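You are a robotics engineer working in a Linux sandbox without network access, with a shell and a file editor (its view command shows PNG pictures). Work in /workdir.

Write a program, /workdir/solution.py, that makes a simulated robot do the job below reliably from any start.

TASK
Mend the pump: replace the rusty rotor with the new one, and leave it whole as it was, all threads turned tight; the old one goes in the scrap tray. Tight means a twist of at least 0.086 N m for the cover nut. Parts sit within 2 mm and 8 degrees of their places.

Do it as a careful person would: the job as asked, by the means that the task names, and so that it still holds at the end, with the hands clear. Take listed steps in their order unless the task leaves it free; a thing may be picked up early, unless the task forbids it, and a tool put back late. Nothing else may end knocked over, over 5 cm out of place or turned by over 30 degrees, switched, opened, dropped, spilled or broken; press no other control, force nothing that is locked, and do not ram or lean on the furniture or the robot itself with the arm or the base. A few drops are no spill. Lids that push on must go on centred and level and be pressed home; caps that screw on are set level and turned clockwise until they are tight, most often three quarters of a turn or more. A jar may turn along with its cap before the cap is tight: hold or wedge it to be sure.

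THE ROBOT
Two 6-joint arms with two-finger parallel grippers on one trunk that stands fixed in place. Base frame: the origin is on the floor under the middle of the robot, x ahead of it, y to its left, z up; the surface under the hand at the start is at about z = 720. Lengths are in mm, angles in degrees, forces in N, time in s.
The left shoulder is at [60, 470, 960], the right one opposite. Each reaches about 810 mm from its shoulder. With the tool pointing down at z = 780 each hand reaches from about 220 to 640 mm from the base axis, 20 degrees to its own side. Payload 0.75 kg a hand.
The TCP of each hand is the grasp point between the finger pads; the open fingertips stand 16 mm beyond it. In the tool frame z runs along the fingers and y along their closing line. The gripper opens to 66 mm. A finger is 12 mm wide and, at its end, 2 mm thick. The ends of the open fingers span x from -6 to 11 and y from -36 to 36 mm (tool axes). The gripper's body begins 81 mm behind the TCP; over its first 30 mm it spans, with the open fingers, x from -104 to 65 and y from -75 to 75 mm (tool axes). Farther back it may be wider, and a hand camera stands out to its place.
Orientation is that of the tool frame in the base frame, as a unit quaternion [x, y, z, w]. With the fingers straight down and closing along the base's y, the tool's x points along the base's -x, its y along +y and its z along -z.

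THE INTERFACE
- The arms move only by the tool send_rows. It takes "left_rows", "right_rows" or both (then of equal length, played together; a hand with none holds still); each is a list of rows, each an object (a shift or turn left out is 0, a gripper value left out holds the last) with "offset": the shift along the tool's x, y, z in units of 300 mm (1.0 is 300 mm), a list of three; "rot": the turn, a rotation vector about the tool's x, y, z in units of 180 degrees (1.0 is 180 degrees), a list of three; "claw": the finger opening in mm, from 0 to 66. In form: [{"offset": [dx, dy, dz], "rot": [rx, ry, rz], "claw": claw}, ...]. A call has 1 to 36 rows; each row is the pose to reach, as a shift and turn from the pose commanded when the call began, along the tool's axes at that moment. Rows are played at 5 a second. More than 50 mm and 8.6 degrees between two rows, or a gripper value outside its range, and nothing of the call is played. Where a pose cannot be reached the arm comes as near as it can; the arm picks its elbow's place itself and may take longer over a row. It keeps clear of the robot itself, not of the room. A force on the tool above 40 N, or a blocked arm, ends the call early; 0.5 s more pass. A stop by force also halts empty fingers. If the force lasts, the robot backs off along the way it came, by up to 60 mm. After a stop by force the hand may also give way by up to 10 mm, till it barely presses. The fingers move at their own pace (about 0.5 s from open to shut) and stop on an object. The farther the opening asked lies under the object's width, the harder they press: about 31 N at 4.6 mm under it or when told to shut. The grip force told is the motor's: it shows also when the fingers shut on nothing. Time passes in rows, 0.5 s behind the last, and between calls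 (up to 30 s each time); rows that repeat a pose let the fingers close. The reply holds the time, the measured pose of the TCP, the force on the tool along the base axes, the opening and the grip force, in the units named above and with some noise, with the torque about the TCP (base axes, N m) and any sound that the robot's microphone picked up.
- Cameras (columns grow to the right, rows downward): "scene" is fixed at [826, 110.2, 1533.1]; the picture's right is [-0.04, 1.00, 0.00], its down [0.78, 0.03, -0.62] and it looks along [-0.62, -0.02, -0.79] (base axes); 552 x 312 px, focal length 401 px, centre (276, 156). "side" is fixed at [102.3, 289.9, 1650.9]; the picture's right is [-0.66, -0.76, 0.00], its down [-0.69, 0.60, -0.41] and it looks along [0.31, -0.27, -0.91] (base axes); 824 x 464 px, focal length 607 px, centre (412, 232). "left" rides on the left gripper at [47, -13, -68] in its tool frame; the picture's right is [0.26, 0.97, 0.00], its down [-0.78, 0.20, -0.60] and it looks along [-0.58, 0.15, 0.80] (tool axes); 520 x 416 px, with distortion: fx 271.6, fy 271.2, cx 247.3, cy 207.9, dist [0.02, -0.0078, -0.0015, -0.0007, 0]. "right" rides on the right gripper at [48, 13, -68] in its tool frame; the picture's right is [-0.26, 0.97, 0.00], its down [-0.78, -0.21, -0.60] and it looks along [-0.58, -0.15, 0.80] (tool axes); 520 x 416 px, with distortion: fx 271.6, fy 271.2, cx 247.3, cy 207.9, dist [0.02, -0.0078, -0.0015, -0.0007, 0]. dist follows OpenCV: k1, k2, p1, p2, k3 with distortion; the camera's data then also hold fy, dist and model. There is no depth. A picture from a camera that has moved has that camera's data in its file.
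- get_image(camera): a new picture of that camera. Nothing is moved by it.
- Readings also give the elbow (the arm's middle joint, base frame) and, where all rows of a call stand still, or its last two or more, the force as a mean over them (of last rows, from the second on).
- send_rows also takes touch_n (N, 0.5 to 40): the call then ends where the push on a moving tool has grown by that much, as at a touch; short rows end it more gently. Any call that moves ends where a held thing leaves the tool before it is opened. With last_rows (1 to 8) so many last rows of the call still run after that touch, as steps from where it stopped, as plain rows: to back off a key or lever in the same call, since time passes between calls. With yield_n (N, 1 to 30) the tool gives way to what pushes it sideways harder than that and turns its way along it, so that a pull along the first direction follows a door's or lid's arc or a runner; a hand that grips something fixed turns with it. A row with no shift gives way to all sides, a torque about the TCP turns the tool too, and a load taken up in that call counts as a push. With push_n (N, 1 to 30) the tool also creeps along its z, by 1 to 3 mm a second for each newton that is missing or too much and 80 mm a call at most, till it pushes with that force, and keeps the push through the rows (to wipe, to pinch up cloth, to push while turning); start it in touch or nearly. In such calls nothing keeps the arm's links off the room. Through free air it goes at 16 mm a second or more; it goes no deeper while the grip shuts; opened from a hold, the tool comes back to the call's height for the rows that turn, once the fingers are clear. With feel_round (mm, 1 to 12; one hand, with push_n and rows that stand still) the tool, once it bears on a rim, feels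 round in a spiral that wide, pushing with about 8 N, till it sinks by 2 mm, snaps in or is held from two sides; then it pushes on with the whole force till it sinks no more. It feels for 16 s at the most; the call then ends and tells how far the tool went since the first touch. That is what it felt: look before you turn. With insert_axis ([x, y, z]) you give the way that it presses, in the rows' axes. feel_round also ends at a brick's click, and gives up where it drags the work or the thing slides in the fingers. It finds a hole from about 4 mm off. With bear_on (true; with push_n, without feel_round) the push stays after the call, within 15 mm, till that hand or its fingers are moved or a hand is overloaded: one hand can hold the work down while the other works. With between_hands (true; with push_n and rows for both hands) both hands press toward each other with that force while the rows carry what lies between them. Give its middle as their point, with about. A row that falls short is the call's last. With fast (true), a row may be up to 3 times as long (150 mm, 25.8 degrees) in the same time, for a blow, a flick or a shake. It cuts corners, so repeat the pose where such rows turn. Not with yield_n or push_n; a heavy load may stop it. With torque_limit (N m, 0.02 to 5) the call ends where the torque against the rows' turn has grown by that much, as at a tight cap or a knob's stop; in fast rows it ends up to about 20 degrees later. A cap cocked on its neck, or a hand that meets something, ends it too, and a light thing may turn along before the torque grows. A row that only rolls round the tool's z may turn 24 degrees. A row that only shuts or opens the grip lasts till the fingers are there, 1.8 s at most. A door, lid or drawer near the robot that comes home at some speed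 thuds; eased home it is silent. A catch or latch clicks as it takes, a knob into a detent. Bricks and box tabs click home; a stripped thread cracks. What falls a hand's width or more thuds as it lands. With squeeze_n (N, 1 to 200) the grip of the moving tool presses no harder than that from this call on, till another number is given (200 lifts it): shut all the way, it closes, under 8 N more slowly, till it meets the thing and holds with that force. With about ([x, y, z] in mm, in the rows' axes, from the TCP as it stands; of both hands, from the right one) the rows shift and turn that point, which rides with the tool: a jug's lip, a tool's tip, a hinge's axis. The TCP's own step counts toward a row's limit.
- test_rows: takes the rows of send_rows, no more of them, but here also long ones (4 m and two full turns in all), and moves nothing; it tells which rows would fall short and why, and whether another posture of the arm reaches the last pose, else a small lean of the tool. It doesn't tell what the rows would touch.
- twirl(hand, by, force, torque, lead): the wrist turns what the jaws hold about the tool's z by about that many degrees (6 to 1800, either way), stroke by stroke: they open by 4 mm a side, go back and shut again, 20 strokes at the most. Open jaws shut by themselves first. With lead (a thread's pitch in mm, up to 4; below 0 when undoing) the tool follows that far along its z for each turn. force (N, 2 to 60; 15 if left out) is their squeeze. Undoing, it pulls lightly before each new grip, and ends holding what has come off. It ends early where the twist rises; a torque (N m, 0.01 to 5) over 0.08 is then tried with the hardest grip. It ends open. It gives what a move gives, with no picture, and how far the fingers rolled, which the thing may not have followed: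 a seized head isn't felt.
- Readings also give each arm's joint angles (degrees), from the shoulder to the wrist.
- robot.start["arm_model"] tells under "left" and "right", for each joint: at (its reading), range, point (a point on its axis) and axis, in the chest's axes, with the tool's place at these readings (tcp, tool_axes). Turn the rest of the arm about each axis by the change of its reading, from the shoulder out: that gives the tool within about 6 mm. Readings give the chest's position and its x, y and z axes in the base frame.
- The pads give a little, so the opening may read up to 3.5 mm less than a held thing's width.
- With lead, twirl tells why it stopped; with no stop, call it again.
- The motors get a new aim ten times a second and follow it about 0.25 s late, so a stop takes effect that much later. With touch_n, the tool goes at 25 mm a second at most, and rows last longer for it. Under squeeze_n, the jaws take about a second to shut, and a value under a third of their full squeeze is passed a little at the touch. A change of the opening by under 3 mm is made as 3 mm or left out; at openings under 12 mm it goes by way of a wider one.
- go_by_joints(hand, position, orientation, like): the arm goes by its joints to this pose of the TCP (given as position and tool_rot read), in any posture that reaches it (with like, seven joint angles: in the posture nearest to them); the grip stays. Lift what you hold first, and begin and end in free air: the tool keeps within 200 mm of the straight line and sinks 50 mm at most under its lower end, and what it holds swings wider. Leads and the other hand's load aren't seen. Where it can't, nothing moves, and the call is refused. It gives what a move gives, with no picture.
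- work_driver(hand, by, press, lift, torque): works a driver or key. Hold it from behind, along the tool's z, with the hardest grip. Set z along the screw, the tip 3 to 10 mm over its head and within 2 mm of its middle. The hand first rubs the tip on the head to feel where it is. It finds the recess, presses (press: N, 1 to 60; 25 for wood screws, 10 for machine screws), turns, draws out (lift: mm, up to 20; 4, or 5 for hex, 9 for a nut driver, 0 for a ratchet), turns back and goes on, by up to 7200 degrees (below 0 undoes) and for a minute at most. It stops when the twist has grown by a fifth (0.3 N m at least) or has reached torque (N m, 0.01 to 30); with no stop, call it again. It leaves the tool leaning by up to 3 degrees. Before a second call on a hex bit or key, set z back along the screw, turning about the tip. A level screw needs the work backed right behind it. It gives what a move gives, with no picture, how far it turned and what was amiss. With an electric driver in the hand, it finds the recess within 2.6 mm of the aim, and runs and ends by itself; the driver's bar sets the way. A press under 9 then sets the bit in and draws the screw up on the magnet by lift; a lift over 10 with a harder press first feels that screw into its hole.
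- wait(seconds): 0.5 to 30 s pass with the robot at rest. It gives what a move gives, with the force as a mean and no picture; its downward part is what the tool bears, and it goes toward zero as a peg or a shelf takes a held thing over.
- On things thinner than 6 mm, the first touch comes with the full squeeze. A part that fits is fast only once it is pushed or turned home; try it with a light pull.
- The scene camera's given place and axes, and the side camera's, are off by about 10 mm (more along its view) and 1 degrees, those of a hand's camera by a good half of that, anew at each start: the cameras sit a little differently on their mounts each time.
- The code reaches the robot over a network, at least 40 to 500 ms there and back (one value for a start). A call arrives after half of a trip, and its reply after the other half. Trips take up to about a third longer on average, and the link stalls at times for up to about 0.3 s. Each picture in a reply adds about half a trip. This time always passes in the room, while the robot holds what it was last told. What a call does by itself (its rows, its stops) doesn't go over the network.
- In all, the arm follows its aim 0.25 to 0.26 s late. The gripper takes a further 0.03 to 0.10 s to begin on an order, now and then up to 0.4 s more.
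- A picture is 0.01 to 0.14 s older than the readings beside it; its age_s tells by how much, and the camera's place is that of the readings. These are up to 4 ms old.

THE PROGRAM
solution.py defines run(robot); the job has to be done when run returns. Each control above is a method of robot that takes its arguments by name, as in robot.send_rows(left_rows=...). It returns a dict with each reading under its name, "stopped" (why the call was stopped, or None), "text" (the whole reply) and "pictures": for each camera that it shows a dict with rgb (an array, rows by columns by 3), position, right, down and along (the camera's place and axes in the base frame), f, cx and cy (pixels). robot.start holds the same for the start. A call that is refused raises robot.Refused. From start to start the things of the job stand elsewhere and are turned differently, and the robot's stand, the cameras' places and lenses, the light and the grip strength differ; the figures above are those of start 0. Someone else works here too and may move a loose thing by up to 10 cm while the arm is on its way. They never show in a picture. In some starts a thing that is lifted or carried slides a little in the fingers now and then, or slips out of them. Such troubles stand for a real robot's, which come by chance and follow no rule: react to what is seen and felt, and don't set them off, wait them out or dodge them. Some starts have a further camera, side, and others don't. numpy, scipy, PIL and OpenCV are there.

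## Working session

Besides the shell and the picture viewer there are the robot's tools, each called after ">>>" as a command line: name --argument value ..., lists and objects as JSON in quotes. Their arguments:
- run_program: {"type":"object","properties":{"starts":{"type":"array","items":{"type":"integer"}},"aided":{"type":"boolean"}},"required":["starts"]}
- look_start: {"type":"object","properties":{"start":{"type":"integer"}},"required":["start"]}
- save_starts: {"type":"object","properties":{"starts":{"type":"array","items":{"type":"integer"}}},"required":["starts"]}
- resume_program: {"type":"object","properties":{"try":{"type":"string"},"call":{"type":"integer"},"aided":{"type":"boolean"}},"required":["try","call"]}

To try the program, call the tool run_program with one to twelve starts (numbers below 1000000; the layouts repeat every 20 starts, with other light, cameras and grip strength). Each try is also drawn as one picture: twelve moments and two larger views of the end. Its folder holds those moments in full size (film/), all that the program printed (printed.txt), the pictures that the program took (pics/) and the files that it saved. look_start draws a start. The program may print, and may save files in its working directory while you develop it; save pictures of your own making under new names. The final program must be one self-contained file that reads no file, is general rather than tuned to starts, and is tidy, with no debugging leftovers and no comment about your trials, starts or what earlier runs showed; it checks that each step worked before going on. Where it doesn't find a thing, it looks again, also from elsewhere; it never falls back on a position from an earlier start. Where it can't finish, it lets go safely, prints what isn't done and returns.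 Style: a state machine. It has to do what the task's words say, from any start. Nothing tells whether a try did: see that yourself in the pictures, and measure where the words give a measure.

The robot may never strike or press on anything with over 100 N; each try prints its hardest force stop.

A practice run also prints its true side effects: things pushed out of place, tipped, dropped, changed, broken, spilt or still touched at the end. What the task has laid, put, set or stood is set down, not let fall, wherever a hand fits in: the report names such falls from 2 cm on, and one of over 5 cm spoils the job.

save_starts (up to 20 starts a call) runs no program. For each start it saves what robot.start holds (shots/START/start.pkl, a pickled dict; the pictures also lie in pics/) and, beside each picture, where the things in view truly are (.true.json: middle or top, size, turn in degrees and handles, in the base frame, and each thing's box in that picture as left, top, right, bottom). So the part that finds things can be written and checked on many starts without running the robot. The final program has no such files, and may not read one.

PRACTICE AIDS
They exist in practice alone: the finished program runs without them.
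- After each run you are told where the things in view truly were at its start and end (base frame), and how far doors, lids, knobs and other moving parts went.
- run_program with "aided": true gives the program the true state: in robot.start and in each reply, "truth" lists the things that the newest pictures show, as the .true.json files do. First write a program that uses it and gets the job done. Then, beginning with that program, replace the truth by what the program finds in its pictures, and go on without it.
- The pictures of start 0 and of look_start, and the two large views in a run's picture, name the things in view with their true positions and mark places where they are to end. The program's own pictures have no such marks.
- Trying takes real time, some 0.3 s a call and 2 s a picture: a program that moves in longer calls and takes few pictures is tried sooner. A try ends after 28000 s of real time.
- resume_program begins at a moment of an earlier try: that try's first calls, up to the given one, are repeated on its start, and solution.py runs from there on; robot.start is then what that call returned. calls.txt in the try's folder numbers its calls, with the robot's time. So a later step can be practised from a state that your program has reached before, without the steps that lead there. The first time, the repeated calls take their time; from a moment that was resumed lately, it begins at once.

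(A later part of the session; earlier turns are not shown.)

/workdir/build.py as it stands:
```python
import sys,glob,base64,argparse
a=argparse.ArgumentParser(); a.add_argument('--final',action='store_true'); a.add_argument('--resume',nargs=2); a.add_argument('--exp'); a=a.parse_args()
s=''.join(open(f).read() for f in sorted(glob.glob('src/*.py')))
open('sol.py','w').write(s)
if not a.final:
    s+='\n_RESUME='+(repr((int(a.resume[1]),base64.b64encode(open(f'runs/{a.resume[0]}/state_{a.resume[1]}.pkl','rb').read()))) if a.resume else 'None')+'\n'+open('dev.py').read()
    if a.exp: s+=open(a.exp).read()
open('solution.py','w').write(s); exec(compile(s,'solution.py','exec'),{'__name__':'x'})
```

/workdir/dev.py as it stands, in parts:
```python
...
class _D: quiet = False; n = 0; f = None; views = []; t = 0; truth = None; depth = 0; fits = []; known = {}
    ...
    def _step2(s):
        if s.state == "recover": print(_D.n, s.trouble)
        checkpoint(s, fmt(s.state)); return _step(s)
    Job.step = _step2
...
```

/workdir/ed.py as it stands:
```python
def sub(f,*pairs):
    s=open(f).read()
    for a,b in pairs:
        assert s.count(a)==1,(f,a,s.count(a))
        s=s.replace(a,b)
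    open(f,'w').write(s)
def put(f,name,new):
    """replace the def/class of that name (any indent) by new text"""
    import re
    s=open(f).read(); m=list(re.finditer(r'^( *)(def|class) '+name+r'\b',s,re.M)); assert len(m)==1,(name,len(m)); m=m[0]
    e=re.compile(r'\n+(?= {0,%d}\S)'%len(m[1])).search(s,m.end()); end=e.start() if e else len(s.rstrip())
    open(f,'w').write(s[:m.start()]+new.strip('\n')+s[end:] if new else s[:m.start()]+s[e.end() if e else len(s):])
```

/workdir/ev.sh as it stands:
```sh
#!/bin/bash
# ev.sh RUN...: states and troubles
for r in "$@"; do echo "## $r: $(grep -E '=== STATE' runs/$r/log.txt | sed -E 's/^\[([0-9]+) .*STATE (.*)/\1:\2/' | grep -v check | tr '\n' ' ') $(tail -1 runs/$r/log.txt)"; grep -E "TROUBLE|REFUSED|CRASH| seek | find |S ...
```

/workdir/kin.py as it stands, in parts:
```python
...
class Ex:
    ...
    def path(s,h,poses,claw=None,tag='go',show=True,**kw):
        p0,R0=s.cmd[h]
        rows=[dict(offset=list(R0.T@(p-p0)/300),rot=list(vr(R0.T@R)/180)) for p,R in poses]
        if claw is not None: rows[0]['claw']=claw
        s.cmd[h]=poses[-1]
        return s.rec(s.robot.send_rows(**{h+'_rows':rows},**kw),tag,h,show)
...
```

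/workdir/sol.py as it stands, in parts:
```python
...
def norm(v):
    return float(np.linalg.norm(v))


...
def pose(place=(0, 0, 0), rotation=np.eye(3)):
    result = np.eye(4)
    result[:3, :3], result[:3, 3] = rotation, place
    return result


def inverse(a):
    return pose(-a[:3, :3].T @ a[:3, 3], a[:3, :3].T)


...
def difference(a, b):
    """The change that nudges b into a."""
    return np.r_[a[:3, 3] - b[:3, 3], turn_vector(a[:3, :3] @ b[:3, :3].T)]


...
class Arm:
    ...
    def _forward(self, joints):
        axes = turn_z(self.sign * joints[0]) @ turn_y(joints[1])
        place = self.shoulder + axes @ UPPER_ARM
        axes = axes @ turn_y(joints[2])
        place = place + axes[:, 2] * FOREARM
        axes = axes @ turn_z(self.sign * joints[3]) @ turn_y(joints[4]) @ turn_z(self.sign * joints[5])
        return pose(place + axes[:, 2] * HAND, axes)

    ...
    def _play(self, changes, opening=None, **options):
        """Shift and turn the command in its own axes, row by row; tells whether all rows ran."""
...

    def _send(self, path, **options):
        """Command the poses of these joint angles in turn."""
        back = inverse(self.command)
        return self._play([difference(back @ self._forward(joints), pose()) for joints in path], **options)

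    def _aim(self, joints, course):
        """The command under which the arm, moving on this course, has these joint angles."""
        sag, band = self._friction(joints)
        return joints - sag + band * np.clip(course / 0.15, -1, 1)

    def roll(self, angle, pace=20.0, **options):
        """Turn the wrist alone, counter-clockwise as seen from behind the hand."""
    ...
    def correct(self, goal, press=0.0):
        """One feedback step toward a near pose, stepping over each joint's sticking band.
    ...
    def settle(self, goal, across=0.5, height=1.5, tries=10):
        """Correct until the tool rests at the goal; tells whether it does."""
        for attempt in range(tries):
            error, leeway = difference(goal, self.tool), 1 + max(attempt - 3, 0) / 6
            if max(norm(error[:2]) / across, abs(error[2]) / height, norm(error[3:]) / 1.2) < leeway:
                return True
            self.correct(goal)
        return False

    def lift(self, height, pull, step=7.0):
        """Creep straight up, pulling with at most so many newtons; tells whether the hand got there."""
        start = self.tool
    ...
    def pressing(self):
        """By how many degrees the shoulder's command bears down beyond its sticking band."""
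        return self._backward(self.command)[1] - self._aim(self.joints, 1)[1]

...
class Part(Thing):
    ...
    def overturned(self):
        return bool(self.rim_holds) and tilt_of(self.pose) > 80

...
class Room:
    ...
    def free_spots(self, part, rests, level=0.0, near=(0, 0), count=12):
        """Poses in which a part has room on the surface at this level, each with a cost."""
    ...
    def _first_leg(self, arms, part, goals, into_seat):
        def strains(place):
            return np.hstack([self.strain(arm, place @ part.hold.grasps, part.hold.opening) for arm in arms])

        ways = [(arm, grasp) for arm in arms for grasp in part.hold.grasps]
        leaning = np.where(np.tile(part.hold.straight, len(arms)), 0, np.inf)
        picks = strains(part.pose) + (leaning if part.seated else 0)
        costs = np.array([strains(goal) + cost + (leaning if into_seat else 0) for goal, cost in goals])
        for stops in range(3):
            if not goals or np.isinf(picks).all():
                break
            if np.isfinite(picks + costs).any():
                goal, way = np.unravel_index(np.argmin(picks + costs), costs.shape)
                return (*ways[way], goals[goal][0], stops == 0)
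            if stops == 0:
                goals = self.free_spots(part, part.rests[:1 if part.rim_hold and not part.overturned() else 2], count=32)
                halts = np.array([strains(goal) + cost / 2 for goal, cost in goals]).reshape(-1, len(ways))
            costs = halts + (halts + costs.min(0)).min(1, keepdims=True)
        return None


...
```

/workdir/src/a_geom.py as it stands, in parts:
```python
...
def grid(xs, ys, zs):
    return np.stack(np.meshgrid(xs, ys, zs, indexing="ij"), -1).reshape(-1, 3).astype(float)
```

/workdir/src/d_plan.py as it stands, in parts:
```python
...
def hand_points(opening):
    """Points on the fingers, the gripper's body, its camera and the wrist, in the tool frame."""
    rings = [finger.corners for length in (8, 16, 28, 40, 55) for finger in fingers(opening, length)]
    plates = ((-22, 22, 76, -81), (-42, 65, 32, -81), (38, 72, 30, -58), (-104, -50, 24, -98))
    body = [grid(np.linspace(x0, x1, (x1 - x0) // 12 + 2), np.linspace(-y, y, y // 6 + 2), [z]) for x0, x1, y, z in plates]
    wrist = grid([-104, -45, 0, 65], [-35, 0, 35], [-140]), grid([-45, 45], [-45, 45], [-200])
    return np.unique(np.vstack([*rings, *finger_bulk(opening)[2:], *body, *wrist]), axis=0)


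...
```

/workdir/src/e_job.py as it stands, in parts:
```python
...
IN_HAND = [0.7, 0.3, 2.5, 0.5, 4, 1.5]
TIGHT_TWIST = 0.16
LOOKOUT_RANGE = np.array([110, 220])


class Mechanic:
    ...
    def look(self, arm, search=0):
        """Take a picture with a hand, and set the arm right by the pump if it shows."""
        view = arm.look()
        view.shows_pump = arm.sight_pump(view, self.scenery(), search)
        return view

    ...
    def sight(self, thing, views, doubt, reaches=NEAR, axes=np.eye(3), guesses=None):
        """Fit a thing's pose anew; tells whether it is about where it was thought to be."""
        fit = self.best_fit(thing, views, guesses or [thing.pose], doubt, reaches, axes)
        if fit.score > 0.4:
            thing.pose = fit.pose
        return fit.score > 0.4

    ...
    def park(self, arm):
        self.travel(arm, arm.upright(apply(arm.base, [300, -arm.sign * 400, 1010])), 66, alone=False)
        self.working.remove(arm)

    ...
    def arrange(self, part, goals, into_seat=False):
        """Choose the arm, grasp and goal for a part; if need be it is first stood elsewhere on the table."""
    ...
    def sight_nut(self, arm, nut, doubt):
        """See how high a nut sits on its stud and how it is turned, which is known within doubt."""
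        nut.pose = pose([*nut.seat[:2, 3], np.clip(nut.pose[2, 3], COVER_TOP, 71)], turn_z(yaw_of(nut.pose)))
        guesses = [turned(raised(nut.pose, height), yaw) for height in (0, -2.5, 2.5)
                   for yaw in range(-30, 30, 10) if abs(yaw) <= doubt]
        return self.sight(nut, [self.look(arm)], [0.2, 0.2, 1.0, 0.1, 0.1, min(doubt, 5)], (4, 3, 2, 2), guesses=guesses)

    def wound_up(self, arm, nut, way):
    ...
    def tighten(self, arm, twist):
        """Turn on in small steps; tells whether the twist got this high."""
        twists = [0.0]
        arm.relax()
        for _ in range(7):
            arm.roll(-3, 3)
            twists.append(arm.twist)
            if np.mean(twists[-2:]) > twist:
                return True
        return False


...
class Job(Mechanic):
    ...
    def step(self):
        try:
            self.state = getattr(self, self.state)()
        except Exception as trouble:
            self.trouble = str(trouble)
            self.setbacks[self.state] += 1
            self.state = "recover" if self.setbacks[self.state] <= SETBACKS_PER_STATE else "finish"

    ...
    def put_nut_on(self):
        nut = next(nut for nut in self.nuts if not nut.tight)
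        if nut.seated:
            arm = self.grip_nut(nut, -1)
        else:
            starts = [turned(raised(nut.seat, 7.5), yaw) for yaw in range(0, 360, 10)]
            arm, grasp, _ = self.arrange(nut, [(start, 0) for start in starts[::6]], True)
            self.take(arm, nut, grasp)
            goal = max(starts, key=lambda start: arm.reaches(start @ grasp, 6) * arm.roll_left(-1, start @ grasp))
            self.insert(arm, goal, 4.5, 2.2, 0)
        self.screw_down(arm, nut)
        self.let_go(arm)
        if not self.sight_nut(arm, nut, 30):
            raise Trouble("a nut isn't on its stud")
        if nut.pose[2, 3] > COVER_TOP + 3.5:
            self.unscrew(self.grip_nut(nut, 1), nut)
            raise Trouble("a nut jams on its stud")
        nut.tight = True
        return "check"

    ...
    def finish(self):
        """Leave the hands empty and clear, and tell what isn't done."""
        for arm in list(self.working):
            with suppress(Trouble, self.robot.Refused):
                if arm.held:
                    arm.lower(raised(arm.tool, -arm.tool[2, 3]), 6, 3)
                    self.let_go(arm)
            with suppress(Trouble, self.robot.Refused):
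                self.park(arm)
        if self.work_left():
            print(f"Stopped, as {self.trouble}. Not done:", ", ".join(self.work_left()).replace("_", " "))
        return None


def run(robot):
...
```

```bash
cd /workdir && cat runs/023_*/log.txt runs/027_*/log.txt runs/025_*/log.txt 2>/dev/null | grep -E '\] +settle' | awk '{ok=($0 ~ /-> True/)?"T":"F"; p=$NF; b=int(p*4+100)/4-25; c[ok" "b]++} END{for(k in c) print k, c[k]}' | sort -k1,1 -k2,2n; grep -E '\] +settle.*-> False' runs/02[357]_*/log.txt | cut -c1-220 | head -30
```

```text
F -2 1
F -0.75 1
F -0.25 1
T -3.75 1
T -3.5 4
T -3.25 6
T -3 21
T -2.75 44
T -2.5 71
T -2.25 34
T -2 42
T -1.75 39
T -1.5 57
T -1.25 248
T -1 122
T -0.75 68
T -0.5 67
T -0.25 176
T 0 130
T 0.25 4
T 2 1
runs/023_start24/log.txt:[389 699s]   settle right <1.8 2.3 95.1 yaw 62 lean 1.0 1.3 v> 0.50 2 -> False at <1.4 2.0 94.5 yaw 62 lean 1.2 1.5 v> press -1.99
runs/025_start84/log.txt:[761 1550s]   settle right <-0.6 -48.9 97.7 yaw -141 lean -1.1 -0.6 v> 0.50 2 -> False at <-0.5 -48.7 97.5 yaw -141 lean -1.2 -0.7 v> press -0.68
runs/027_start94/log.txt:[382 668s]   settle right <2.7 0.5 112.7 yaw 10 lean 0.2 0.0 v> 0.50 2 -> False at <2.0 0.4 112.6 yaw 10 lean 0.4 0.0 v> press -0.23
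```

```bash
cd /workdir && grep -E '\] +settle.*press 2\.' runs/02[357]_*/log.txt | cut -c1-220; mkdir -p bak/v5 && cp src/*.py bak/v5/ && python - <<'E'
from ed import *
put('src/c_arm.py','_send','''
    def _send(self, path, **options):
        """Command the poses of these joint angles in turn; the first is neared in steps if it is far."""
        def change_to(joints):
            return difference(inverse(self.command) @ self._forward(joints), pose())

        first = change_to(path[0])
        steps = int(max(norm(first[:3]) / 49, norm(first[3:]) / 8.5)) + 1
        near = steps == 1 or self._play(np.outer(np.arange(1, steps) / steps, first))
        return near and self._play([change_to(joints) for joints in path], **options)
''')
sub('src/c_arm.py',('''                return True
            self.correct(goal)
        return False
''','''                return True
            if self.pressing() > 1:
                break
            self.correct(goal)
        return False
'''),('"""Correct until the tool rests at the goal; tells whether it does."""','"""Correct until the tool rests at the goal, or on something; tells whether it is at the goal."""'))
sub('src/d_plan.py',('''                goals = self.free_spots(part, part.rests[:1 if part.rim_hold and not part.overturned() else 2], count=32)
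''','''                rests = part.rests[:1 if part.rim_holds and not part.overturned() else 2]
                goals = self.free_spots(part, rests, count=32)
'''))
E
cat > lint.py <<'E'
import ast,sys,builtins,re,numpy as np,cv2,collections,copy,functools
from scipy.spatial.transform import Rotation
s=open('sol.py').read(); t=ast.parse(s)
stored={n.attr for n in ast.walk(t) if isinstance(n,ast.Attribute) and isinstance(n.ctx,ast.Store)}
defs={n.name for n in ast.walk(t) if isinstance(n,(ast.FunctionDef,ast.ClassDef))}
names={n.id for n in ast.walk(t) if isinstance(n,ast.Name) and isinstance(n.ctx,ast.Store)}
clsattr={x.id for c in ast.walk(t) if isinstance(c,ast.ClassDef) for a in c.body if isinstance(a,ast.Assign) for x in a.targets}
known=set()
for o in (np,np.ndarray,np.linalg,np.random,np.random.Generator,cv2,Rotation,list,dict,str,copy,functools): known|=set(dir(o))
loaded=collections.Counter(n.attr for n in ast.walk(t) if isinstance(n,ast.Attribute) and isinstance(n.ctx,ast.Load))
print('unknown attrs',[a for a in loaded if a not in stored|defs|clsattr|known])
used=collections.Counter(n.id for n in ast.walk(t) if isinstance(n,ast.Name) and isinstance(n.ctx,ast.Load))
strs={n.value for n in ast.walk(t) if isinstance(n,ast.Constant) and isinstance(n.value,str)}
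print('unused defs',[d for d in defs|names if d not in used and d not in loaded and d not in strs and not d.startswith('_')])
print('unused attrs',[a for a in stored if a not in loaded])
import symtable
top=symtable.symtable(s,'s','exec'); G={x.get_name() for x in top.get_symbols() if x.is_assigned() or x.is_imported() or x.is_namespace()}|set(dir(builtins))
def walk(tb):
    for x in tb.get_symbols():
        if x.is_global() and x.get_name() not in G: print('undefined',tb.get_name(),x.get_name())
    for c in tb.get_children(): walk(c)
walk(top)
for f in ast.walk(t):
    if isinstance(f,ast.FunctionDef):
        L={n.id for n in ast.walk(f) if isinstance(n,ast.Name) and isinstance(n.ctx,ast.Load)}
        S={n.id for n in ast.walk(f) if isinstance(n,ast.Name) and isinstance(n.ctx,ast.Store)}|{a.arg for a in f.args.args+f.args.kwonlyargs}
        u=[x for x in S-L if x not in('_','self')]
        if u: print('unused in',f.name,u)
print('long',[(i+1,len(l)) for i,l in enumerate(s.split('\n')) if len(l)>120])
E
python build.py && python lint.py
```

```text
runs/025_start84/log.txt:[486 1022s]     settle right <83.2 -144.5 16.5 yaw -174 lean -39.2 15.7 v> 0.80 1.40 -> True at <84.0 -143.2 19.0 yaw -175 lean -39.7 15.2 v> press 2.16
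unknown attrs ['start', 'send_rows', 'Refused', 'go_by_joints', 'get_image']
unused defs ['turn_onto']
unused attrs []
long [(974, 123), (1460, 121)]
```

```bash
cd /workdir && python - <<'E'
from ed import *
put('src/a_geom.py','turn_onto','')
sub('src/d_plan.py',('''    body = [grid(np.linspace(x0, x1, (x1 - x0) // 12 + 2), np.linspace(-y, y, y // 6 + 2), [z]) for x0, x1, y, z in plates]
''','''    body = [grid(np.linspace(x0, x1, (x1 - x0) // 12 + 2), np.linspace(-y, y, y // 6 + 2), [z])
            for x0, x1, y, z in plates]
'''))
sub('src/e_job.py',('''        return self.sight(nut, [self.look(arm)], [0.2, 0.2, 1.0, 0.1, 0.1, min(doubt, 5)], (4, 3, 2, 2), guesses=guesses)
''','''        on_stud = [0.2, 0.2, 1.0, 0.1, 0.1, min(doubt, 5)]
        return self.sight(nut, [self.look(arm)], on_stud, (4, 3, 2, 2), guesses=guesses)
'''))
E
python build.py --resume 027_start89 313 --exp exp7.py && python lint.py; cat exp7.py; sed -n 40,50p src/a_geom.py
```

```text
unknown attrs ['start', 'send_rows', 'Refused', 'go_by_joints', 'get_image']
unused defs []
unused attrs []
long []

def experiment(job, robot):
    while job.state and job.state not in ("scrap_old_rotor", "fit_new_rotor", "put_cover_on", "put_nut_on"): job.step()
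    return Rotation.from_matrix(matrix).as_rotvec(degrees=True)


def turn_y(angle):
    return turn([0, angle, 0])


def turn_z(angle):
    return turn([0, 0, angle])
```

>>> resume_program --try "027_start89" --call 313 --aided true

```text
start 89: the program ran to its end; ended at 719 s after 87 calls; force stops 0; side effects: none; picture: runs/029_start89/film.png
truly, at the start (base frame, mm): rotor middle [448.0, -33.0, 751.0], turned 47.0 degrees; pump cover middle [320.0, 20.0, 786.0], turned -90.0 degrees; cover nut middle [320.0, 68.0, 788.0], turned -90.0 degrees; cover nut middle [320.0, -28.0, 788.0], turned -90.0 degrees; rusty rotor middle [320.0, 20.0, 781.0], turned -90.0 degrees; scrap top [360.0, 190.0, 724.0], turned -90.0 degrees; scrap tray middle [360.0, 190.0, 735.0], turned -90.0 degrees; kitchen roll middle [570.0, 220.0, 835.0], turned 90.0 degrees; rotor rest middle [390.0, -150.0, 731.0], turned -90.0 degrees; leaflet middle [584.0, -62.0, 853.0], turned -90.0 degrees; folded blue shorts middle [279.0, -462.0, 744.0], turned -89.0 degrees; folded blue shorts middle [283.0, -458.0, 728.0], turned -91.0 degrees
truly, at the end (base frame, mm): outer rotor ring middle [320.0, 23.0, 767.0], turned -91.0 degrees; rotor middle [448.0, -33.0, 751.0], turned 47.0 degrees; pump cover middle [315.0, -152.0, 732.0], turned 121.0 degrees; cover nut middle [407.0, 86.0, 725.0], turned 30.0 degrees; cover nut middle [399.0, -67.0, 725.0], turned -16.0 degrees; rusty rotor middle [320.0, 20.0, 781.0], turned -90.0 degrees; scrap top [360.0, 190.0, 724.0], turned -90.0 degrees; rotor rest middle [390.0, -150.0, 731.0], turned -90.0 degrees; leaflet middle [584.0, -62.0, 853.0], turned -90.0 degrees; scrap tray middle [360.0, 190.0, 735.0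], turned -90.0 degrees; folded blue shorts middle [279.0, -462.0, 744.0], turned -89.0 degrees; folded blue shorts middle [283.0, -458.0, 728.0], turned -91.0 degrees; kitchen roll middle [570.0, 220.0, 835.0], turned 90.0 degrees
313 no hand can move the cover from where it is
```

```bash
cd /workdir && ./ev.sh 029_start89 | cut -c1-400; grep TRUTH runs/029_start89/log.txt | tail -4 | cut -c1-200
```

```text
## 029_start89: 313:recover 323:push_clear 351:turn_over  [400 719s] END real 219.31 cpu 45.77
[343 596s] find Job cover  -> True
[351 619s] find Job cover  25 -> True
[351 619s] seek Job cover  -> 
[392 696s] find Job cover  -> True
[400 719s] find Job cover  25 -> True
[400 719s] seek Job cover  -> 
[337 589s]      TRUTH pump cover [-75. -85.  12.] y108.0 t180
[367 652s]       TRUTH pump cover [-73. -84.  31.] y107.0 t178
[386 689s]      TRUTH pump cover [  -5. -172.   12.] y121.0 t0
[390 693s]      TRUTH pump cover [  -5. -172.   12.] y121.0 t0
```

View /workdir/runs/029_start89/film.png

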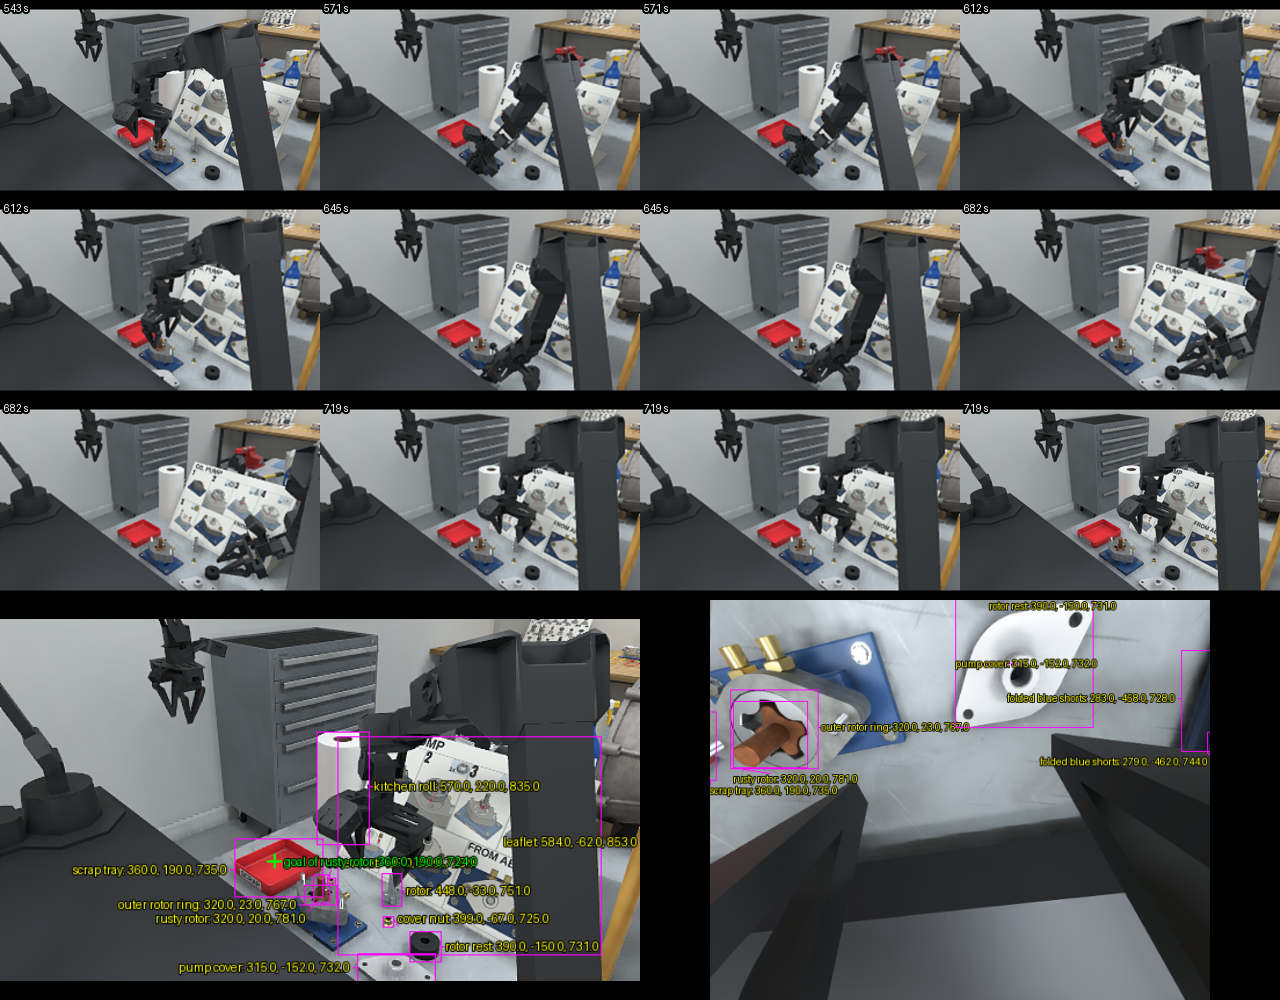

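```bash
cd /workdir && python - <<'E'
from ed import *
sub('src/e_job.py',('''            self.trouble = str(trouble)
            self.setbacks''','''            print(f"Setback in {self.state}: {trouble}")
            self.trouble = str(trouble)
            self.setbacks'''),
('''            with suppress(Trouble, self.robot.Refused):
                if arm.held:''','''            with suppress(Exception):
                if arm.held:'''),
('''            with suppress(Trouble, self.robot.Refused):
                self.park(arm)''','''            with suppress(Exception):
                self.park(arm)'''),
('''            if np.mean(twists[-2:]) > twist:
                return True''','''            if np.mean(twists[-2:]) > twist:
                print(f"A nut is turned to {np.mean(twists[-2:]):.2f} N m.")
                return True'''),
('''.replace("_", " "))
        return None''','''.replace("_", " "))
        else:
            print("The pump is mended.")
        return None'''))
sub('dev.py',('''        if s.state == "recover": print(_D.n, s.trouble)\n''',''))
E
python build.py && python lint.py; head -5 runs/029_start89/calls.txt | cut -c1-300
```

```text
unknown attrs ['start', 'send_rows', 'Refused', 'go_by_joints', 'get_image']
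unused defs []
unused attrs []
long []
1 7.7 s go_by_joints
2 10.4 s send_rows
3 11.3 s go_by_joints
4 14.1 s send_rows
5 15.6 s send_rows
```

>>> run_program --starts '[100,101,102,103,104,105,106,107,108,109,110,111]' --aided true

```text
start 100: the program ran to its end; ended at 1118 s after 691 calls; force stops 0; side effects: none; picture: runs/030_start100/film.png
truly, at the start (base frame, mm): rotor middle [467.0, -18.0, 751.0], turned -99.0 degrees; pump cover middle [370.0, 70.0, 786.0], turned -90.0 degrees; cover nut middle [370.0, 118.0, 788.0], turned -90.0 degrees; cover nut middle [370.0, 22.0, 788.0], turned -90.0 degrees; rusty rotor middle [370.0, 70.0, 781.0], turned -90.0 degrees; scrap top [410.0, 240.0, 724.0], turned -90.0 degrees; rotor rest middle [440.0, -100.0, 731.0], turned -90.0 degrees; leaflet middle [634.0, -12.0, 853.0], turned -90.0 degrees; scrap tray middle [410.0, 240.0, 735.0], turned -90.0 degrees; folded blue shorts middle [329.0, -412.0, 744.0], turned -89.0 degrees; folded blue shorts middle [333.0, -408.0, 728.0], turned -91.0 degrees; kitchen roll middle [620.0, 270.0, 835.0], turned 90.0 degrees
truly, at the end (base frame, mm): rotor middle [370.0, 70.0, 781.0], turned -91.0 degrees; pump cover middle [370.0, 70.0, 786.0], turned -90.0 degrees; cover nut middle [370.0, 118.0, 788.0], turned 46.0 degrees; cover nut middle [370.0, 22.0, 788.0], turned 165.0 degrees; rusty rotor middle [413.0, 244.0, 755.0], turned -136.0 degrees; scrap top [410.0, 240.0, 724.0], turned -90.0 degrees; folded blue shorts middle [329.0, -412.0, 744.0], turned -89.0 degrees; folded blue shorts middle [333.0, -408.0, 728.0], turned -91.0 degrees; scrap tray middle [410.0, 240.0, 735.0], turned -90.0 degrees; kitchen roll middle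 [620.0, 270.0, 835.0], turned 90.0 degrees; rotor rest middle [440.0, -100.0, 731.0], turned -90.0 degrees
A nut is turned to 0.20 N m.
A nut is turned to 0.18 N m.
The pump is mended.

start 101: the program ran to its end; ended at 1277 s after 731 calls; force stops 0; side effects: none; picture: runs/030_start101/film.png
truly, at the start (base frame, mm): rotor middle [383.0, -211.0, 751.0], turned 112.0 degrees; pump cover middle [320.0, 20.0, 786.0], turned -90.0 degrees; cover nut middle [320.0, 68.0, 788.0], turned -90.0 degrees; cover nut middle [320.0, -28.0, 788.0], turned -90.0 degrees; rusty rotor middle [320.0, 20.0, 781.0], turned -90.0 degrees; scrap top [360.0, 190.0, 724.0], turned -90.0 degrees; kitchen roll middle [570.0, 220.0, 835.0], turned 90.0 degrees; scrap tray middle [360.0, 190.0, 735.0], turned -90.0 degrees; rotor rest middle [426.0, -181.0, 731.0], turned -129.0 degrees; leaflet middle [584.0, -62.0, 853.0], turned -90.0 degrees
truly, at the end (base frame, mm): rotor middle [320.0, 20.0, 781.0], turned 88.0 degrees; pump cover middle [320.0, 20.0, 786.0], turned -90.0 degrees; cover nut middle [320.0, 68.0, 788.0], turned -145.0 degrees; cover nut middle [320.0, -28.0, 788.0], turned -85.0 degrees; rusty rotor middle [363.0, 195.0, 755.0], turned -136.0 degrees; scrap top [360.0, 190.0, 724.0], turned -90.0 degrees; folded blue shorts middle [279.0, -462.0, 744.0], turned -89.0 degrees; folded blue shorts middle [283.0, -458.0, 728.0], turned -91.0 degrees; scrap tray middle [360.0, 190.0, 735.0], turned -90.0 degrees; kitchen roll middle [570.0, 220.0, 835.0], turned 90.0 degrees; rotor rest middle [426.0, -181.0, 731.0], turned -129.0 degrees
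A nut is turned to 0.18 N m.
Setback in put_nut_on: the nut is no longer where it was
A nut is turned to 0.20 N m.
The pump is mended.

start 102: the program ran to its end; ended at 1451 s after 684 calls; force stops 0; side effects: none; picture: runs/030_start102/film.png
truly, at the start (base frame, mm): rotor middle [328.0, -213.0, 751.0], turned 35.0 degrees; pump cover middle [370.0, 20.0, 786.0], turned -90.0 degrees; cover nut middle [370.0, 68.0, 788.0], turned -90.0 degrees; cover nut middle [370.0, -28.0, 788.0], turned -90.0 degrees; rusty rotor middle [370.0, 20.0, 781.0], turned -90.0 degrees; scrap top [410.0, 190.0, 724.0], turned -90.0 degrees; rotor rest middle [318.0, -172.0, 731.0], turned -115.0 degrees; scrap tray middle [410.0, 190.0, 735.0], turned -90.0 degrees; kitchen roll middle [620.0, 220.0, 835.0], turned 90.0 degrees
truly, at the end (base frame, mm): rotor middle [370.0, 20.0, 781.0], turned 179.0 degrees; pump cover middle [370.0, 20.0, 786.0], turned -90.0 degrees; cover nut middle [370.0, 68.0, 788.0], turned 46.0 degrees; cover nut middle [370.0, -28.0, 788.0], turned 156.0 degrees; rusty rotor middle [413.0, 193.0, 755.0], turned -135.0 degrees; scrap top [410.0, 190.0, 724.0], turned -90.0 degrees; folded blue shorts middle [329.0, -462.0, 744.0], turned -89.0 degrees; folded blue shorts middle [333.0, -458.0, 728.0], turned -91.0 degrees; rotor rest middle [318.0, -172.0, 731.0], turned -115.0 degrees; scrap tray middle [410.0, 190.0, 735.0], turned -90.0 degrees; kitchen roll middle [620.0, 220.0, 835.0], turned 90.0 degrees
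A nut is turned to 0.16 N m.
A nut is turned to 0.18 N m.
The pump is mended.

start 103: the program ran to its end; ended at 1146 s after 698 calls; force stops 0; side effects: none; picture: runs/030_start103/film.png
truly, at the start (base frame, mm): rotor middle [425.0, -210.0, 751.0], turned 125.0 degrees; pump cover middle [420.0, 20.0, 786.0], turned -90.0 degrees; cover nut middle [420.0, 68.0, 788.0], turned -90.0 degrees; cover nut middle [420.0, -28.0, 788.0], turned -90.0 degrees; rusty rotor middle [420.0, 20.0, 781.0], turned -90.0 degrees; scrap top [460.0, 190.0, 724.0], turned -90.0 degrees; scrap tray middle [460.0, 190.0, 735.0], turned -90.0 degrees; rotor rest middle [490.0, -150.0, 731.0], turned -90.0 degrees; kitchen roll middle [670.0, 220.0, 835.0], turned 90.0 degrees; folded blue shorts middle [379.0, -462.0, 744.0], turned -89.0 degrees; leaflet middle [684.0, -62.0, 853.0], turned -90.0 degrees; folded blue shorts middle [383.0, -458.0, 728.0], turned -91.0 degrees
truly, at the end (base frame, mm): rotor middle [420.0, 20.0, 781.0], turned -180.0 degrees; pump cover middle [420.0, 20.0, 786.0], turned -90.0 degrees; cover nut middle [420.0, 68.0, 788.0], turned -74.0 degrees; cover nut middle [420.0, -28.0, 788.0], turned 144.0 degrees; rusty rotor middle [460.0, 195.0, 755.0], turned 45.0 degrees; scrap top [460.0, 190.0, 724.0], turned -90.0 degrees; folded blue shorts middle [379.0, -462.0, 744.0], turned -89.0 degrees; folded blue shorts middle [383.0, -458.0, 728.0], turned -91.0 degrees; scrap tray middle [460.0, 190.0, 735.0], turned -90.0 degrees; rotor rest middle [490.0, -150.0, 731.0], turned -90.0 degrees
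A nut is turned to 0.21 N m.
A nut is turned to 0.18 N m.
The pump is mended.

start 104: the program ran to its end; ended at 1284 s after 708 calls; force stops 0; side effects: none; picture: runs/030_start104/film.png
truly, at the start (base frame, mm): rotor middle [414.0, -134.0, 751.0], turned 167.0 degrees; pump cover middle [320.0, 20.0, 786.0], turned -90.0 degrees; cover nut middle [320.0, 68.0, 788.0], turned -90.0 degrees; cover nut middle [320.0, -28.0, 788.0], turned -90.0 degrees; rusty rotor middle [320.0, 20.0, 781.0], turned -90.0 degrees; scrap top [320.0, 168.0, 724.0], turned 177.0 degrees; kitchen roll middle [570.0, 220.0, 835.0], turned 90.0 degrees; rotor rest middle [393.0, -193.0, 731.0], turned -74.0 degrees; scrap tray middle [320.0, 168.0, 735.0], turned 177.0 degrees; leaflet middle [584.0, -62.0, 853.0], turned -90.0 degrees; folded blue shorts middle [279.0, -462.0, 744.0], turned -89.0 degrees; folded blue shorts middle [283.0, -458.0, 728.0], turned -91.0 degrees
truly, at the end (base frame, mm): rotor middle [320.0, 20.0, 781.0], turned -180.0 degrees; pump cover middle [320.0, 20.0, 786.0], turned -90.0 degrees; cover nut middle [320.0, 68.0, 788.0], turned 166.0 degrees; cover nut middle [320.0, -28.0, 788.0], turned 93.0 degrees; rusty rotor middle [316.0, 167.0, 755.0], turned -134.0 degrees; scrap top [320.0, 168.0, 724.0], turned 177.0 degrees; folded blue shorts middle [279.0, -462.0, 744.0], turned -89.0 degrees; folded blue shorts middle [283.0, -458.0, 728.0], turned -91.0 degrees; rotor rest middle [393.0, -193.0, 731.0], turned -74.0 degrees; kitchen roll middle [570.0, 220.0, 835.0], turned 90.0 degrees; scrap tray middle [320.0, 168.0, 735.0], turned 177.0 degrees; wooden stool middle [698.0, -508.0, 930.0], turned 90.0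 degrees
A nut is turned to 0.17 N m.
Setback in put_nut_on: the nut is no longer where it was
A nut is turned to 0.18 N m.
The pump is mended.

start 105: the program ran to its end; ended at 1301 s after 716 calls; force stops 0; side effects: none; picture: runs/030_start105/film.png
truly, at the start (base frame, mm): rotor middle [448.0, -197.0, 751.0], turned 102.0 degrees; pump cover middle [320.0, 20.0, 786.0], turned -90.0 degrees; cover nut middle [320.0, 68.0, 788.0], turned -90.0 degrees; cover nut middle [320.0, -28.0, 788.0], turned -90.0 degrees; rusty rotor middle [320.0, 20.0, 781.0], turned -90.0 degrees; scrap top [360.0, 190.0, 724.0], turned -90.0 degrees; rotor rest middle [390.0, -150.0, 731.0], turned -90.0 degrees; leaflet middle [584.0, -62.0, 853.0], turned -90.0 degrees; kitchen roll middle [570.0, 220.0, 835.0], turned 90.0 degrees; scrap tray middle [360.0, 190.0, 735.0], turned -90.0 degrees; folded blue shorts middle [279.0, -462.0, 744.0], turned -89.0 degrees; folded blue shorts middle [284.0, -458.0, 728.0], turned -91.0 degrees; oil can middle [770.0, 220.0, 813.0], turned 160.0 degrees
truly, at the end (base frame, mm): rotor middle [320.0, 20.0, 781.0], turned 90.0 degrees; pump cover middle [320.0, 20.0, 786.0], turned -90.0 degrees; cover nut middle [320.0, 68.0, 788.0], turned -146.0 degrees; cover nut middle [320.0, -28.0, 788.0], turned 153.0 degrees; rusty rotor middle [362.0, 195.0, 755.0], turned -135.0 degrees; scrap top [360.0, 190.0, 724.0], turned -90.0 degrees; folded blue shorts middle [279.0, -462.0, 744.0], turned -89.0 degrees; folded blue shorts middle [284.0, -458.0, 728.0], turned -91.0 degrees; scrap tray middle [360.0, 190.0, 735.0], turned -90.0 degrees; kitchen roll middle [570.0, 220.0, 835.0], turned 90.0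 degrees; rotor rest middle [390.0, -150.0, 731.0], turned -90.0 degrees
A nut is turned to 0.24 N m.
A nut is turned to 0.21 N m.
The pump is mended.

start 106: the program ran to its end; ended at 1346 s after 668 calls; force stops 0; side effects: none; picture: runs/030_start106/film.png
truly, at the start (base frame, mm): rotor middle [361.0, -128.0, 751.0], turned -91.0 degrees; pump cover middle [420.0, 20.0, 786.0], turned -90.0 degrees; cover nut middle [420.0, 68.0, 788.0], turned -90.0 degrees; cover nut middle [420.0, -28.0, 788.0], turned -90.0 degrees; rusty rotor middle [420.0, 20.0, 781.0], turned -90.0 degrees; scrap top [460.0, 190.0, 724.0], turned -90.0 degrees; rotor rest middle [405.0, -152.0, 731.0], turned -78.0 degrees; scrap tray middle [460.0, 190.0, 735.0], turned -90.0 degrees; kitchen roll middle [670.0, 220.0, 835.0], turned 90.0 degrees; leaflet middle [684.0, -62.0, 853.0], turned -90.0 degrees; folded blue shorts middle [379.0, -462.0, 744.0], turned -89.0 degrees; folded blue shorts middle [383.0, -458.0, 728.0], turned -91.0 degrees
truly, at the end (base frame, mm): rotor middle [420.0, 20.0, 781.0], turned -89.0 degrees; pump cover middle [420.0, 20.0, 786.0], turned -90.0 degrees; cover nut middle [420.0, 68.0, 788.0], turned 166.0 degrees; cover nut middle [420.0, -28.0, 788.0], turned 144.0 degrees; rusty rotor middle [465.0, 193.0, 755.0], turned -134.0 degrees; scrap top [460.0, 190.0, 724.0], turned -90.0 degrees; folded blue shorts middle [379.0, -462.0, 744.0], turned -89.0 degrees; folded blue shorts middle [383.0, -458.0, 728.0], turned -91.0 degrees; scrap tray middle [460.0, 190.0, 735.0], turned -90.0 degrees; rotor rest middle [405.0, -152.0, 731.0], turned -78.0 degrees; kitchen roll middle [670.0, 220.0, 835.0],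 turned 90.0 degrees
A nut is turned to 0.18 N m.
A nut is turned to 0.20 N m.
The pump is mended.

start 107: the program ran to its end; ended at 1120 s after 696 calls; force stops 0; side effects: none; picture: runs/030_start107/film.png
truly, at the start (base frame, mm): rotor middle [453.0, 103.0, 751.0], turned -145.0 degrees; pump cover middle [370.0, 120.0, 786.0], turned -90.0 degrees; cover nut middle [370.0, 168.0, 788.0], turned -90.0 degrees; cover nut middle [370.0, 72.0, 788.0], turned -90.0 degrees; rusty rotor middle [370.0, 120.0, 781.0], turned -90.0 degrees; scrap top [410.0, 290.0, 724.0], turned -90.0 degrees; rotor rest middle [467.0, 61.0, 731.0], turned -91.0 degrees; kitchen roll middle [620.0, 320.0, 835.0], turned 90.0 degrees; scrap tray middle [410.0, 290.0, 735.0], turned -90.0 degrees; leaflet middle [647.0, 37.0, 853.0], turned -91.0 degrees; folded blue shorts middle [329.0, -362.0, 744.0], turned -89.0 degrees; folded blue shorts middle [333.0, -358.0, 728.0], turned -91.0 degrees
truly, at the end (base frame, mm): rotor middle [370.0, 120.0, 781.0], turned 0.0 degrees; pump cover middle [370.0, 120.0, 786.0], turned -90.0 degrees; cover nut middle [370.0, 168.0, 788.0], turned 176.0 degrees; cover nut middle [370.0, 72.0, 788.0], turned 46.0 degrees; rusty rotor middle [411.0, 294.0, 755.0], turned -133.0 degrees; scrap top [410.0, 290.0, 724.0], turned -90.0 degrees; folded blue shorts middle [329.0, -362.0, 744.0], turned -89.0 degrees; folded blue shorts middle [333.0, -358.0, 728.0], turned -91.0 degrees; scrap tray middle [410.0, 290.0, 735.0], turned -90.0 degrees; kitchen roll middle [620.0, 320.0, 835.0], turned 90.0 degrees
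A nut is turned to 0.20 N m.
A nut is turned to 0.17 N m.
The pump is mended.

start 108: the program ran to its end; ended at 1154 s after 681 calls; force stops 0; side effects: none; picture: runs/030_start108/film.png
truly, at the start (base frame, mm): rotor middle [454.0, 4.0, 751.0], turned -5.0 degrees; pump cover middle [370.0, 120.0, 786.0], turned -90.0 degrees; cover nut middle [370.0, 168.0, 788.0], turned -90.0 degrees; cover nut middle [370.0, 72.0, 788.0], turned -90.0 degrees; rusty rotor middle [370.0, 120.0, 781.0], turned -90.0 degrees; scrap top [410.0, 290.0, 724.0], turned -90.0 degrees; rotor rest middle [440.0, -50.0, 731.0], turned -90.0 degrees; scrap tray middle [410.0, 290.0, 735.0], turned -90.0 degrees; kitchen roll middle [620.0, 320.0, 835.0], turned 90.0 degrees; leaflet middle [634.0, 38.0, 853.0], turned -90.0 degrees; folded blue shorts middle [329.0, -362.0, 744.0], turned -89.0 degrees; folded blue shorts middle [333.0, -358.0, 728.0], turned -91.0 degrees
truly, at the end (base frame, mm): rotor middle [370.0, 120.0, 781.0], turned 3.0 degrees; pump cover middle [370.0, 120.0, 786.0], turned -90.0 degrees; cover nut middle [370.0, 168.0, 788.0], turned 177.0 degrees; cover nut middle [370.0, 72.0, 788.0], turned 104.0 degrees; rusty rotor middle [413.0, 294.0, 755.0], turned -136.0 degrees; scrap top [410.0, 290.0, 724.0], turned -90.0 degrees; folded blue shorts middle [329.0, -362.0, 744.0], turned -89.0 degrees; folded blue shorts middle [333.0, -358.0, 728.0], turned -91.0 degrees; scrap tray middle [410.0, 290.0, 735.0], turned -90.0 degrees; kitchen roll middle [620.0, 320.0, 835.0], turned 90.0 degrees
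A nut is turned to 0.18 N m.
A nut is turned to 0.21 N m.
The pump is mended.

start 109: the program ran to its end; ended at 1197 s after 695 calls; force stops 0; side effects: none; picture: runs/030_start109/film.png
truly, at the start (base frame, mm): rotor middle [448.0, -33.0, 751.0], turned 47.0 degrees; pump cover middle [320.0, 20.0, 786.0], turned -90.0 degrees; cover nut middle [320.0, 68.0, 788.0], turned -90.0 degrees; cover nut middle [320.0, -28.0, 788.0], turned -90.0 degrees; rusty rotor middle [320.0, 20.0, 781.0], turned -90.0 degrees; scrap top [360.0, 190.0, 724.0], turned -90.0 degrees; kitchen roll middle [570.0, 220.0, 835.0], turned 90.0 degrees; rotor rest middle [390.0, -150.0, 731.0], turned -90.0 degrees; leaflet middle [584.0, -62.0, 853.0], turned -90.0 degrees; scrap tray middle [360.0, 190.0, 735.0], turned -90.0 degrees; oil can middle [770.0, 220.0, 813.0], turned 160.0 degrees; folded blue shorts middle [279.0, -462.0, 744.0], turned -89.0 degrees; folded blue shorts middle [283.0, -458.0, 728.0], turned -91.0 degrees
truly, at the end (base frame, mm): rotor middle [320.0, 20.0, 781.0], turned 180.0 degrees; pump cover middle [320.0, 20.0, 786.0], turned -90.0 degrees; cover nut middle [320.0, 68.0, 788.0], turned 95.0 degrees; cover nut middle [320.0, -28.0, 788.0], turned 142.0 degrees; rusty rotor middle [362.0, 195.0, 755.0], turned -136.0 degrees; scrap top [360.0, 190.0, 724.0], turned -90.0 degrees; folded blue shorts middle [279.0, -462.0, 744.0], turned -89.0 degrees; folded blue shorts middle [283.0, -458.0, 728.0], turned -91.0 degrees; scrap tray middle [360.0, 190.0, 735.0], turned -90.0 degrees; kitchen roll middle [570.0, 220.0, 835.0], turned 90.0 degrees; rotor rest middle [390.0, -150.0, 731.0], turned -90.0 degrees
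A nut is turned to 0.18 N m.
A nut is turned to 0.17 N m.
The pump is mended.

start 110: the program ran to its end; ended at 1110 s after 680 calls; force stops 0; side effects: none; picture: runs/030_start110/film.png
truly, at the start (base frame, mm): rotor middle [425.0, -41.0, 751.0], turned 122.0 degrees; pump cover middle [320.0, 70.0, 786.0], turned -90.0 degrees; cover nut middle [320.0, 118.0, 788.0], turned -90.0 degrees; cover nut middle [320.0, 22.0, 788.0], turned -90.0 degrees; rusty rotor middle [320.0, 70.0, 781.0], turned -90.0 degrees; scrap top [360.0, 240.0, 724.0], turned -90.0 degrees; kitchen roll middle [570.0, 270.0, 835.0], turned 90.0 degrees; rotor rest middle [390.0, -100.0, 731.0], turned -90.0 degrees; leaflet middle [584.0, -12.0, 853.0], turned -90.0 degrees; scrap tray middle [360.0, 240.0, 735.0], turned -90.0 degrees; oil can middle [770.0, 270.0, 813.0], turned 160.0 degrees; folded blue shorts middle [279.0, -412.0, 744.0], turned -89.0 degrees; folded blue shorts middle [283.0, -408.0, 728.0], turned -91.0 degrees
truly, at the end (base frame, mm): rotor middle [320.0, 70.0, 781.0], turned -180.0 degrees; pump cover middle [320.0, 70.0, 786.0], turned -90.0 degrees; cover nut middle [320.0, 118.0, 788.0], turned -74.0 degrees; cover nut middle [320.0, 22.0, 788.0], turned 155.0 degrees; rusty rotor middle [362.0, 245.0, 755.0], turned -135.0 degrees; scrap top [360.0, 240.0, 724.0], turned -90.0 degrees; folded blue shorts middle [279.0, -412.0, 744.0], turned -89.0 degrees; folded blue shorts middle [283.0, -408.0, 728.0], turned -91.0 degrees; scrap tray middle [360.0, 240.0, 735.0], turned -90.0 degrees; kitchen roll middle [570.0, 270.0, 835.0], turned 90.0 degrees; rotor rest middle [390.0, -100.0, 731.0], turned -90.0 degrees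; wooden stool middle [698.0, -458.0, 930.0], turned 90.0 degrees
A nut is turned to 0.23 N m.
A nut is turned to 0.17 N m.
The pump is mended.

start 111: the program ran to its end; ended at 1118 s after 692 calls; force stops 0; side effects: none; picture: runs/030_start111/film.png
truly, at the start (base frame, mm): rotor middle [422.0, -232.0, 751.0], turned 103.0 degrees; pump cover middle [370.0, -30.0, 786.0], turned -90.0 degrees; cover nut middle [370.0, 18.0, 788.0], turned -90.0 degrees; cover nut middle [370.0, -78.0, 788.0], turned -90.0 degrees; rusty rotor middle [370.0, -30.0, 781.0], turned -90.0 degrees; scrap top [410.0, 140.0, 724.0], turned -90.0 degrees; scrap tray middle [410.0, 140.0, 735.0], turned -90.0 degrees; kitchen roll middle [620.0, 170.0, 835.0], turned 90.0 degrees; rotor rest middle [378.0, -234.0, 731.0], turned -86.0 degrees; leaflet middle [634.0, -112.0, 853.0], turned -90.0 degrees; folded blue shorts middle [329.0, -512.0, 744.0], turned -89.0 degrees; folded blue shorts middle [333.0, -508.0, 728.0], turned -91.0 degrees
truly, at the end (base frame, mm): rotor middle [370.0, -30.0, 781.0], turned 90.0 degrees; pump cover middle [370.0, -30.0, 786.0], turned -90.0 degrees; cover nut middle [370.0, 18.0, 788.0], turned 46.0 degrees; cover nut middle [370.0, -78.0, 788.0], turned 154.0 degrees; rusty rotor middle [412.0, 143.0, 755.0], turned -44.0 degrees; scrap top [410.0, 140.0, 724.0], turned -90.0 degrees; folded blue shorts middle [329.0, -512.0, 744.0], turned -89.0 degrees; folded blue shorts middle [333.0, -508.0, 728.0], turned -91.0 degrees; rotor rest middle [378.0, -234.0, 731.0], turned -86.0 degrees; scrap tray middle [410.0, 140.0, 735.0], turned -90.0 degrees; kitchen roll middle [620.0, 170.0, 835.0], turned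 90.0 degrees
A nut is turned to 0.18 N m.
A nut is turned to 0.18 N m.
The pump is mended.
```

```bash
cd /workdir && python - <<'E'
from ed import *
sub('src/e_job.py',('''for yaw in range(0, 360, 10)]
            arm, grasp, _ = self.arrange(nut, [(start, 0) for start in starts[::6]], True)''','''for yaw in range(PINCH_TURN, 360, 60)]
            arm, grasp, _ = self.arrange(nut, [(start, 0) for start in starts], True)'''),
('''TIGHT_TWIST = 0.16
''','''TIGHT_TWIST = 0.16
PINCH_TURN = 5  # how far beyond whole turns a nut goes till it has that twist
'''))
E
python build.py && python lint.py; python tt.py 030_start100 030_start102 030_start105 030_start108 | cut -c1-330; grep -n 'STATE\|grip Job' runs/030_start100/log.txt | grep -A3 'fit_new_rotor\|scrap_old' | cut -c1-120; ls runs/030_start100/pics | sed -n 88,125p | tr '\n' ' '
```

```text
unknown attrs ['start', 'send_rows', 'Refused', 'go_by_joints', 'get_image']
unused defs []
unused attrs []
long []
030_start100 [slide 369 new rotor 0.66 [-0.1, -0.3, -6.3, -0.2, 2.2, -0.5]] [slide 391 new rotor 0.8 [0.1, 0.1, -1.7, 0.5, -1.9, -0.7]] ins:0@30.6 ins:0@53.8 ins:0@69.7 STOP564:-19 15 25 g33.00 ~2276 z62.6 y46.0 | ins:0@69.9 STOP672:-14 15 22 g33.20 ~2286 z63.2 y165.0 |
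030_start102 [slide 273 cover 0.88 [0.2, 0.1, -6.6, 0.3, 0.9, 0.2]] [slide 314 rusty rotor 0.69 [-0.7, -0.0, -5.0, 0.3, -0.3, 0.3]] [slide 374 new rotor 0.7 [-0.1, -0.1, 1.9, -0.1, 1.9, -0.3]] ins:0@28.8 [slide 406 cover 0.88 [-0.0, 0.1, -7.0, 0.1, 0.1, 0.0]] [slide 426 cover 0.89 [-0.3, -0.3, -2.2, 0.4, -0.1, 0.1]] ins:0@53.7 i
030_start105 [slide 362 rusty rotor 0.64 [-0.8, -0.0, -5.0, 0.4, 0.6, 1.2]] [slide 405 new rotor 0.79 [0.0, 0.1, -2.5, 0.4, -2.5, 0.4]] ins:0@31.8 ins:0@53.4 ins:0@70.4 STOP578:-14 9 22 27 g27.50 ~2279 z62.9 y-146.0 | ins:0@67.5 STOP696:-19 11 17 24 g28.30 ~2279 z61.8 y153.0 |
030_start108 [slide 297 cover 0.87 [0.2, 0.1, -7.2, -0.5, 0.4, -0.3]] [slide 335 rusty rotor 0.66 [0.1, 0.1, -5.9, -0.0, 1.1, 0.0]] [slide 388 new rotor 0.62 [0.1, 0.2, 1.6, 0.1, 2.3, -0.1]] ins:0@29.5 ins:0@54.0 ins:0@69.5 STOP545:-19 12 24 g26.80 ~2286 z62.4 y177.0 | ins:0@69.9 STOP661:-9 15 19 22 g27.20 ~2285 z62.5 y104.0 |
840:[315 488s] === STATE scrap_old_rotor
864:[323 502s]   grip Job left rusty rotor <2.2 -0.6 51.6 yaw -15 lean -0.0 -0.0 v> -> None
930:[344 531s] === STATE check
961:[353 542s] === STATE fit_new_rotor
1009:[367 569s]   grip Job right new rotor <0.2 0.4 52.6 yaw 60 lean -5.0 -8.6 v> -> None
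1087:[395 603s] === STATE check
1115:[404 614s] === STATE put_cover_on
176_left.png 179_left.json 179_left.png 181_left.json 181_left.png 183_left.json 183_left.png 187_left.json 187_left.png 190_left.json 190_left.png 192_left.json 192_left.png 205_left.json 205_left.png 215_left.json 215_left.png 229_left.json 229_left.png 238_left.json 238_left.png 247_left.json 247_left.png 257_left.json 257_left.png 268_left.json 268_left.png 277_left.json 277_left.png 281_left.json 281_left.png 283_left.json 283_left.png 289_left.json 289_left.png 293_left.json 293_left.png 297_left.json 
```

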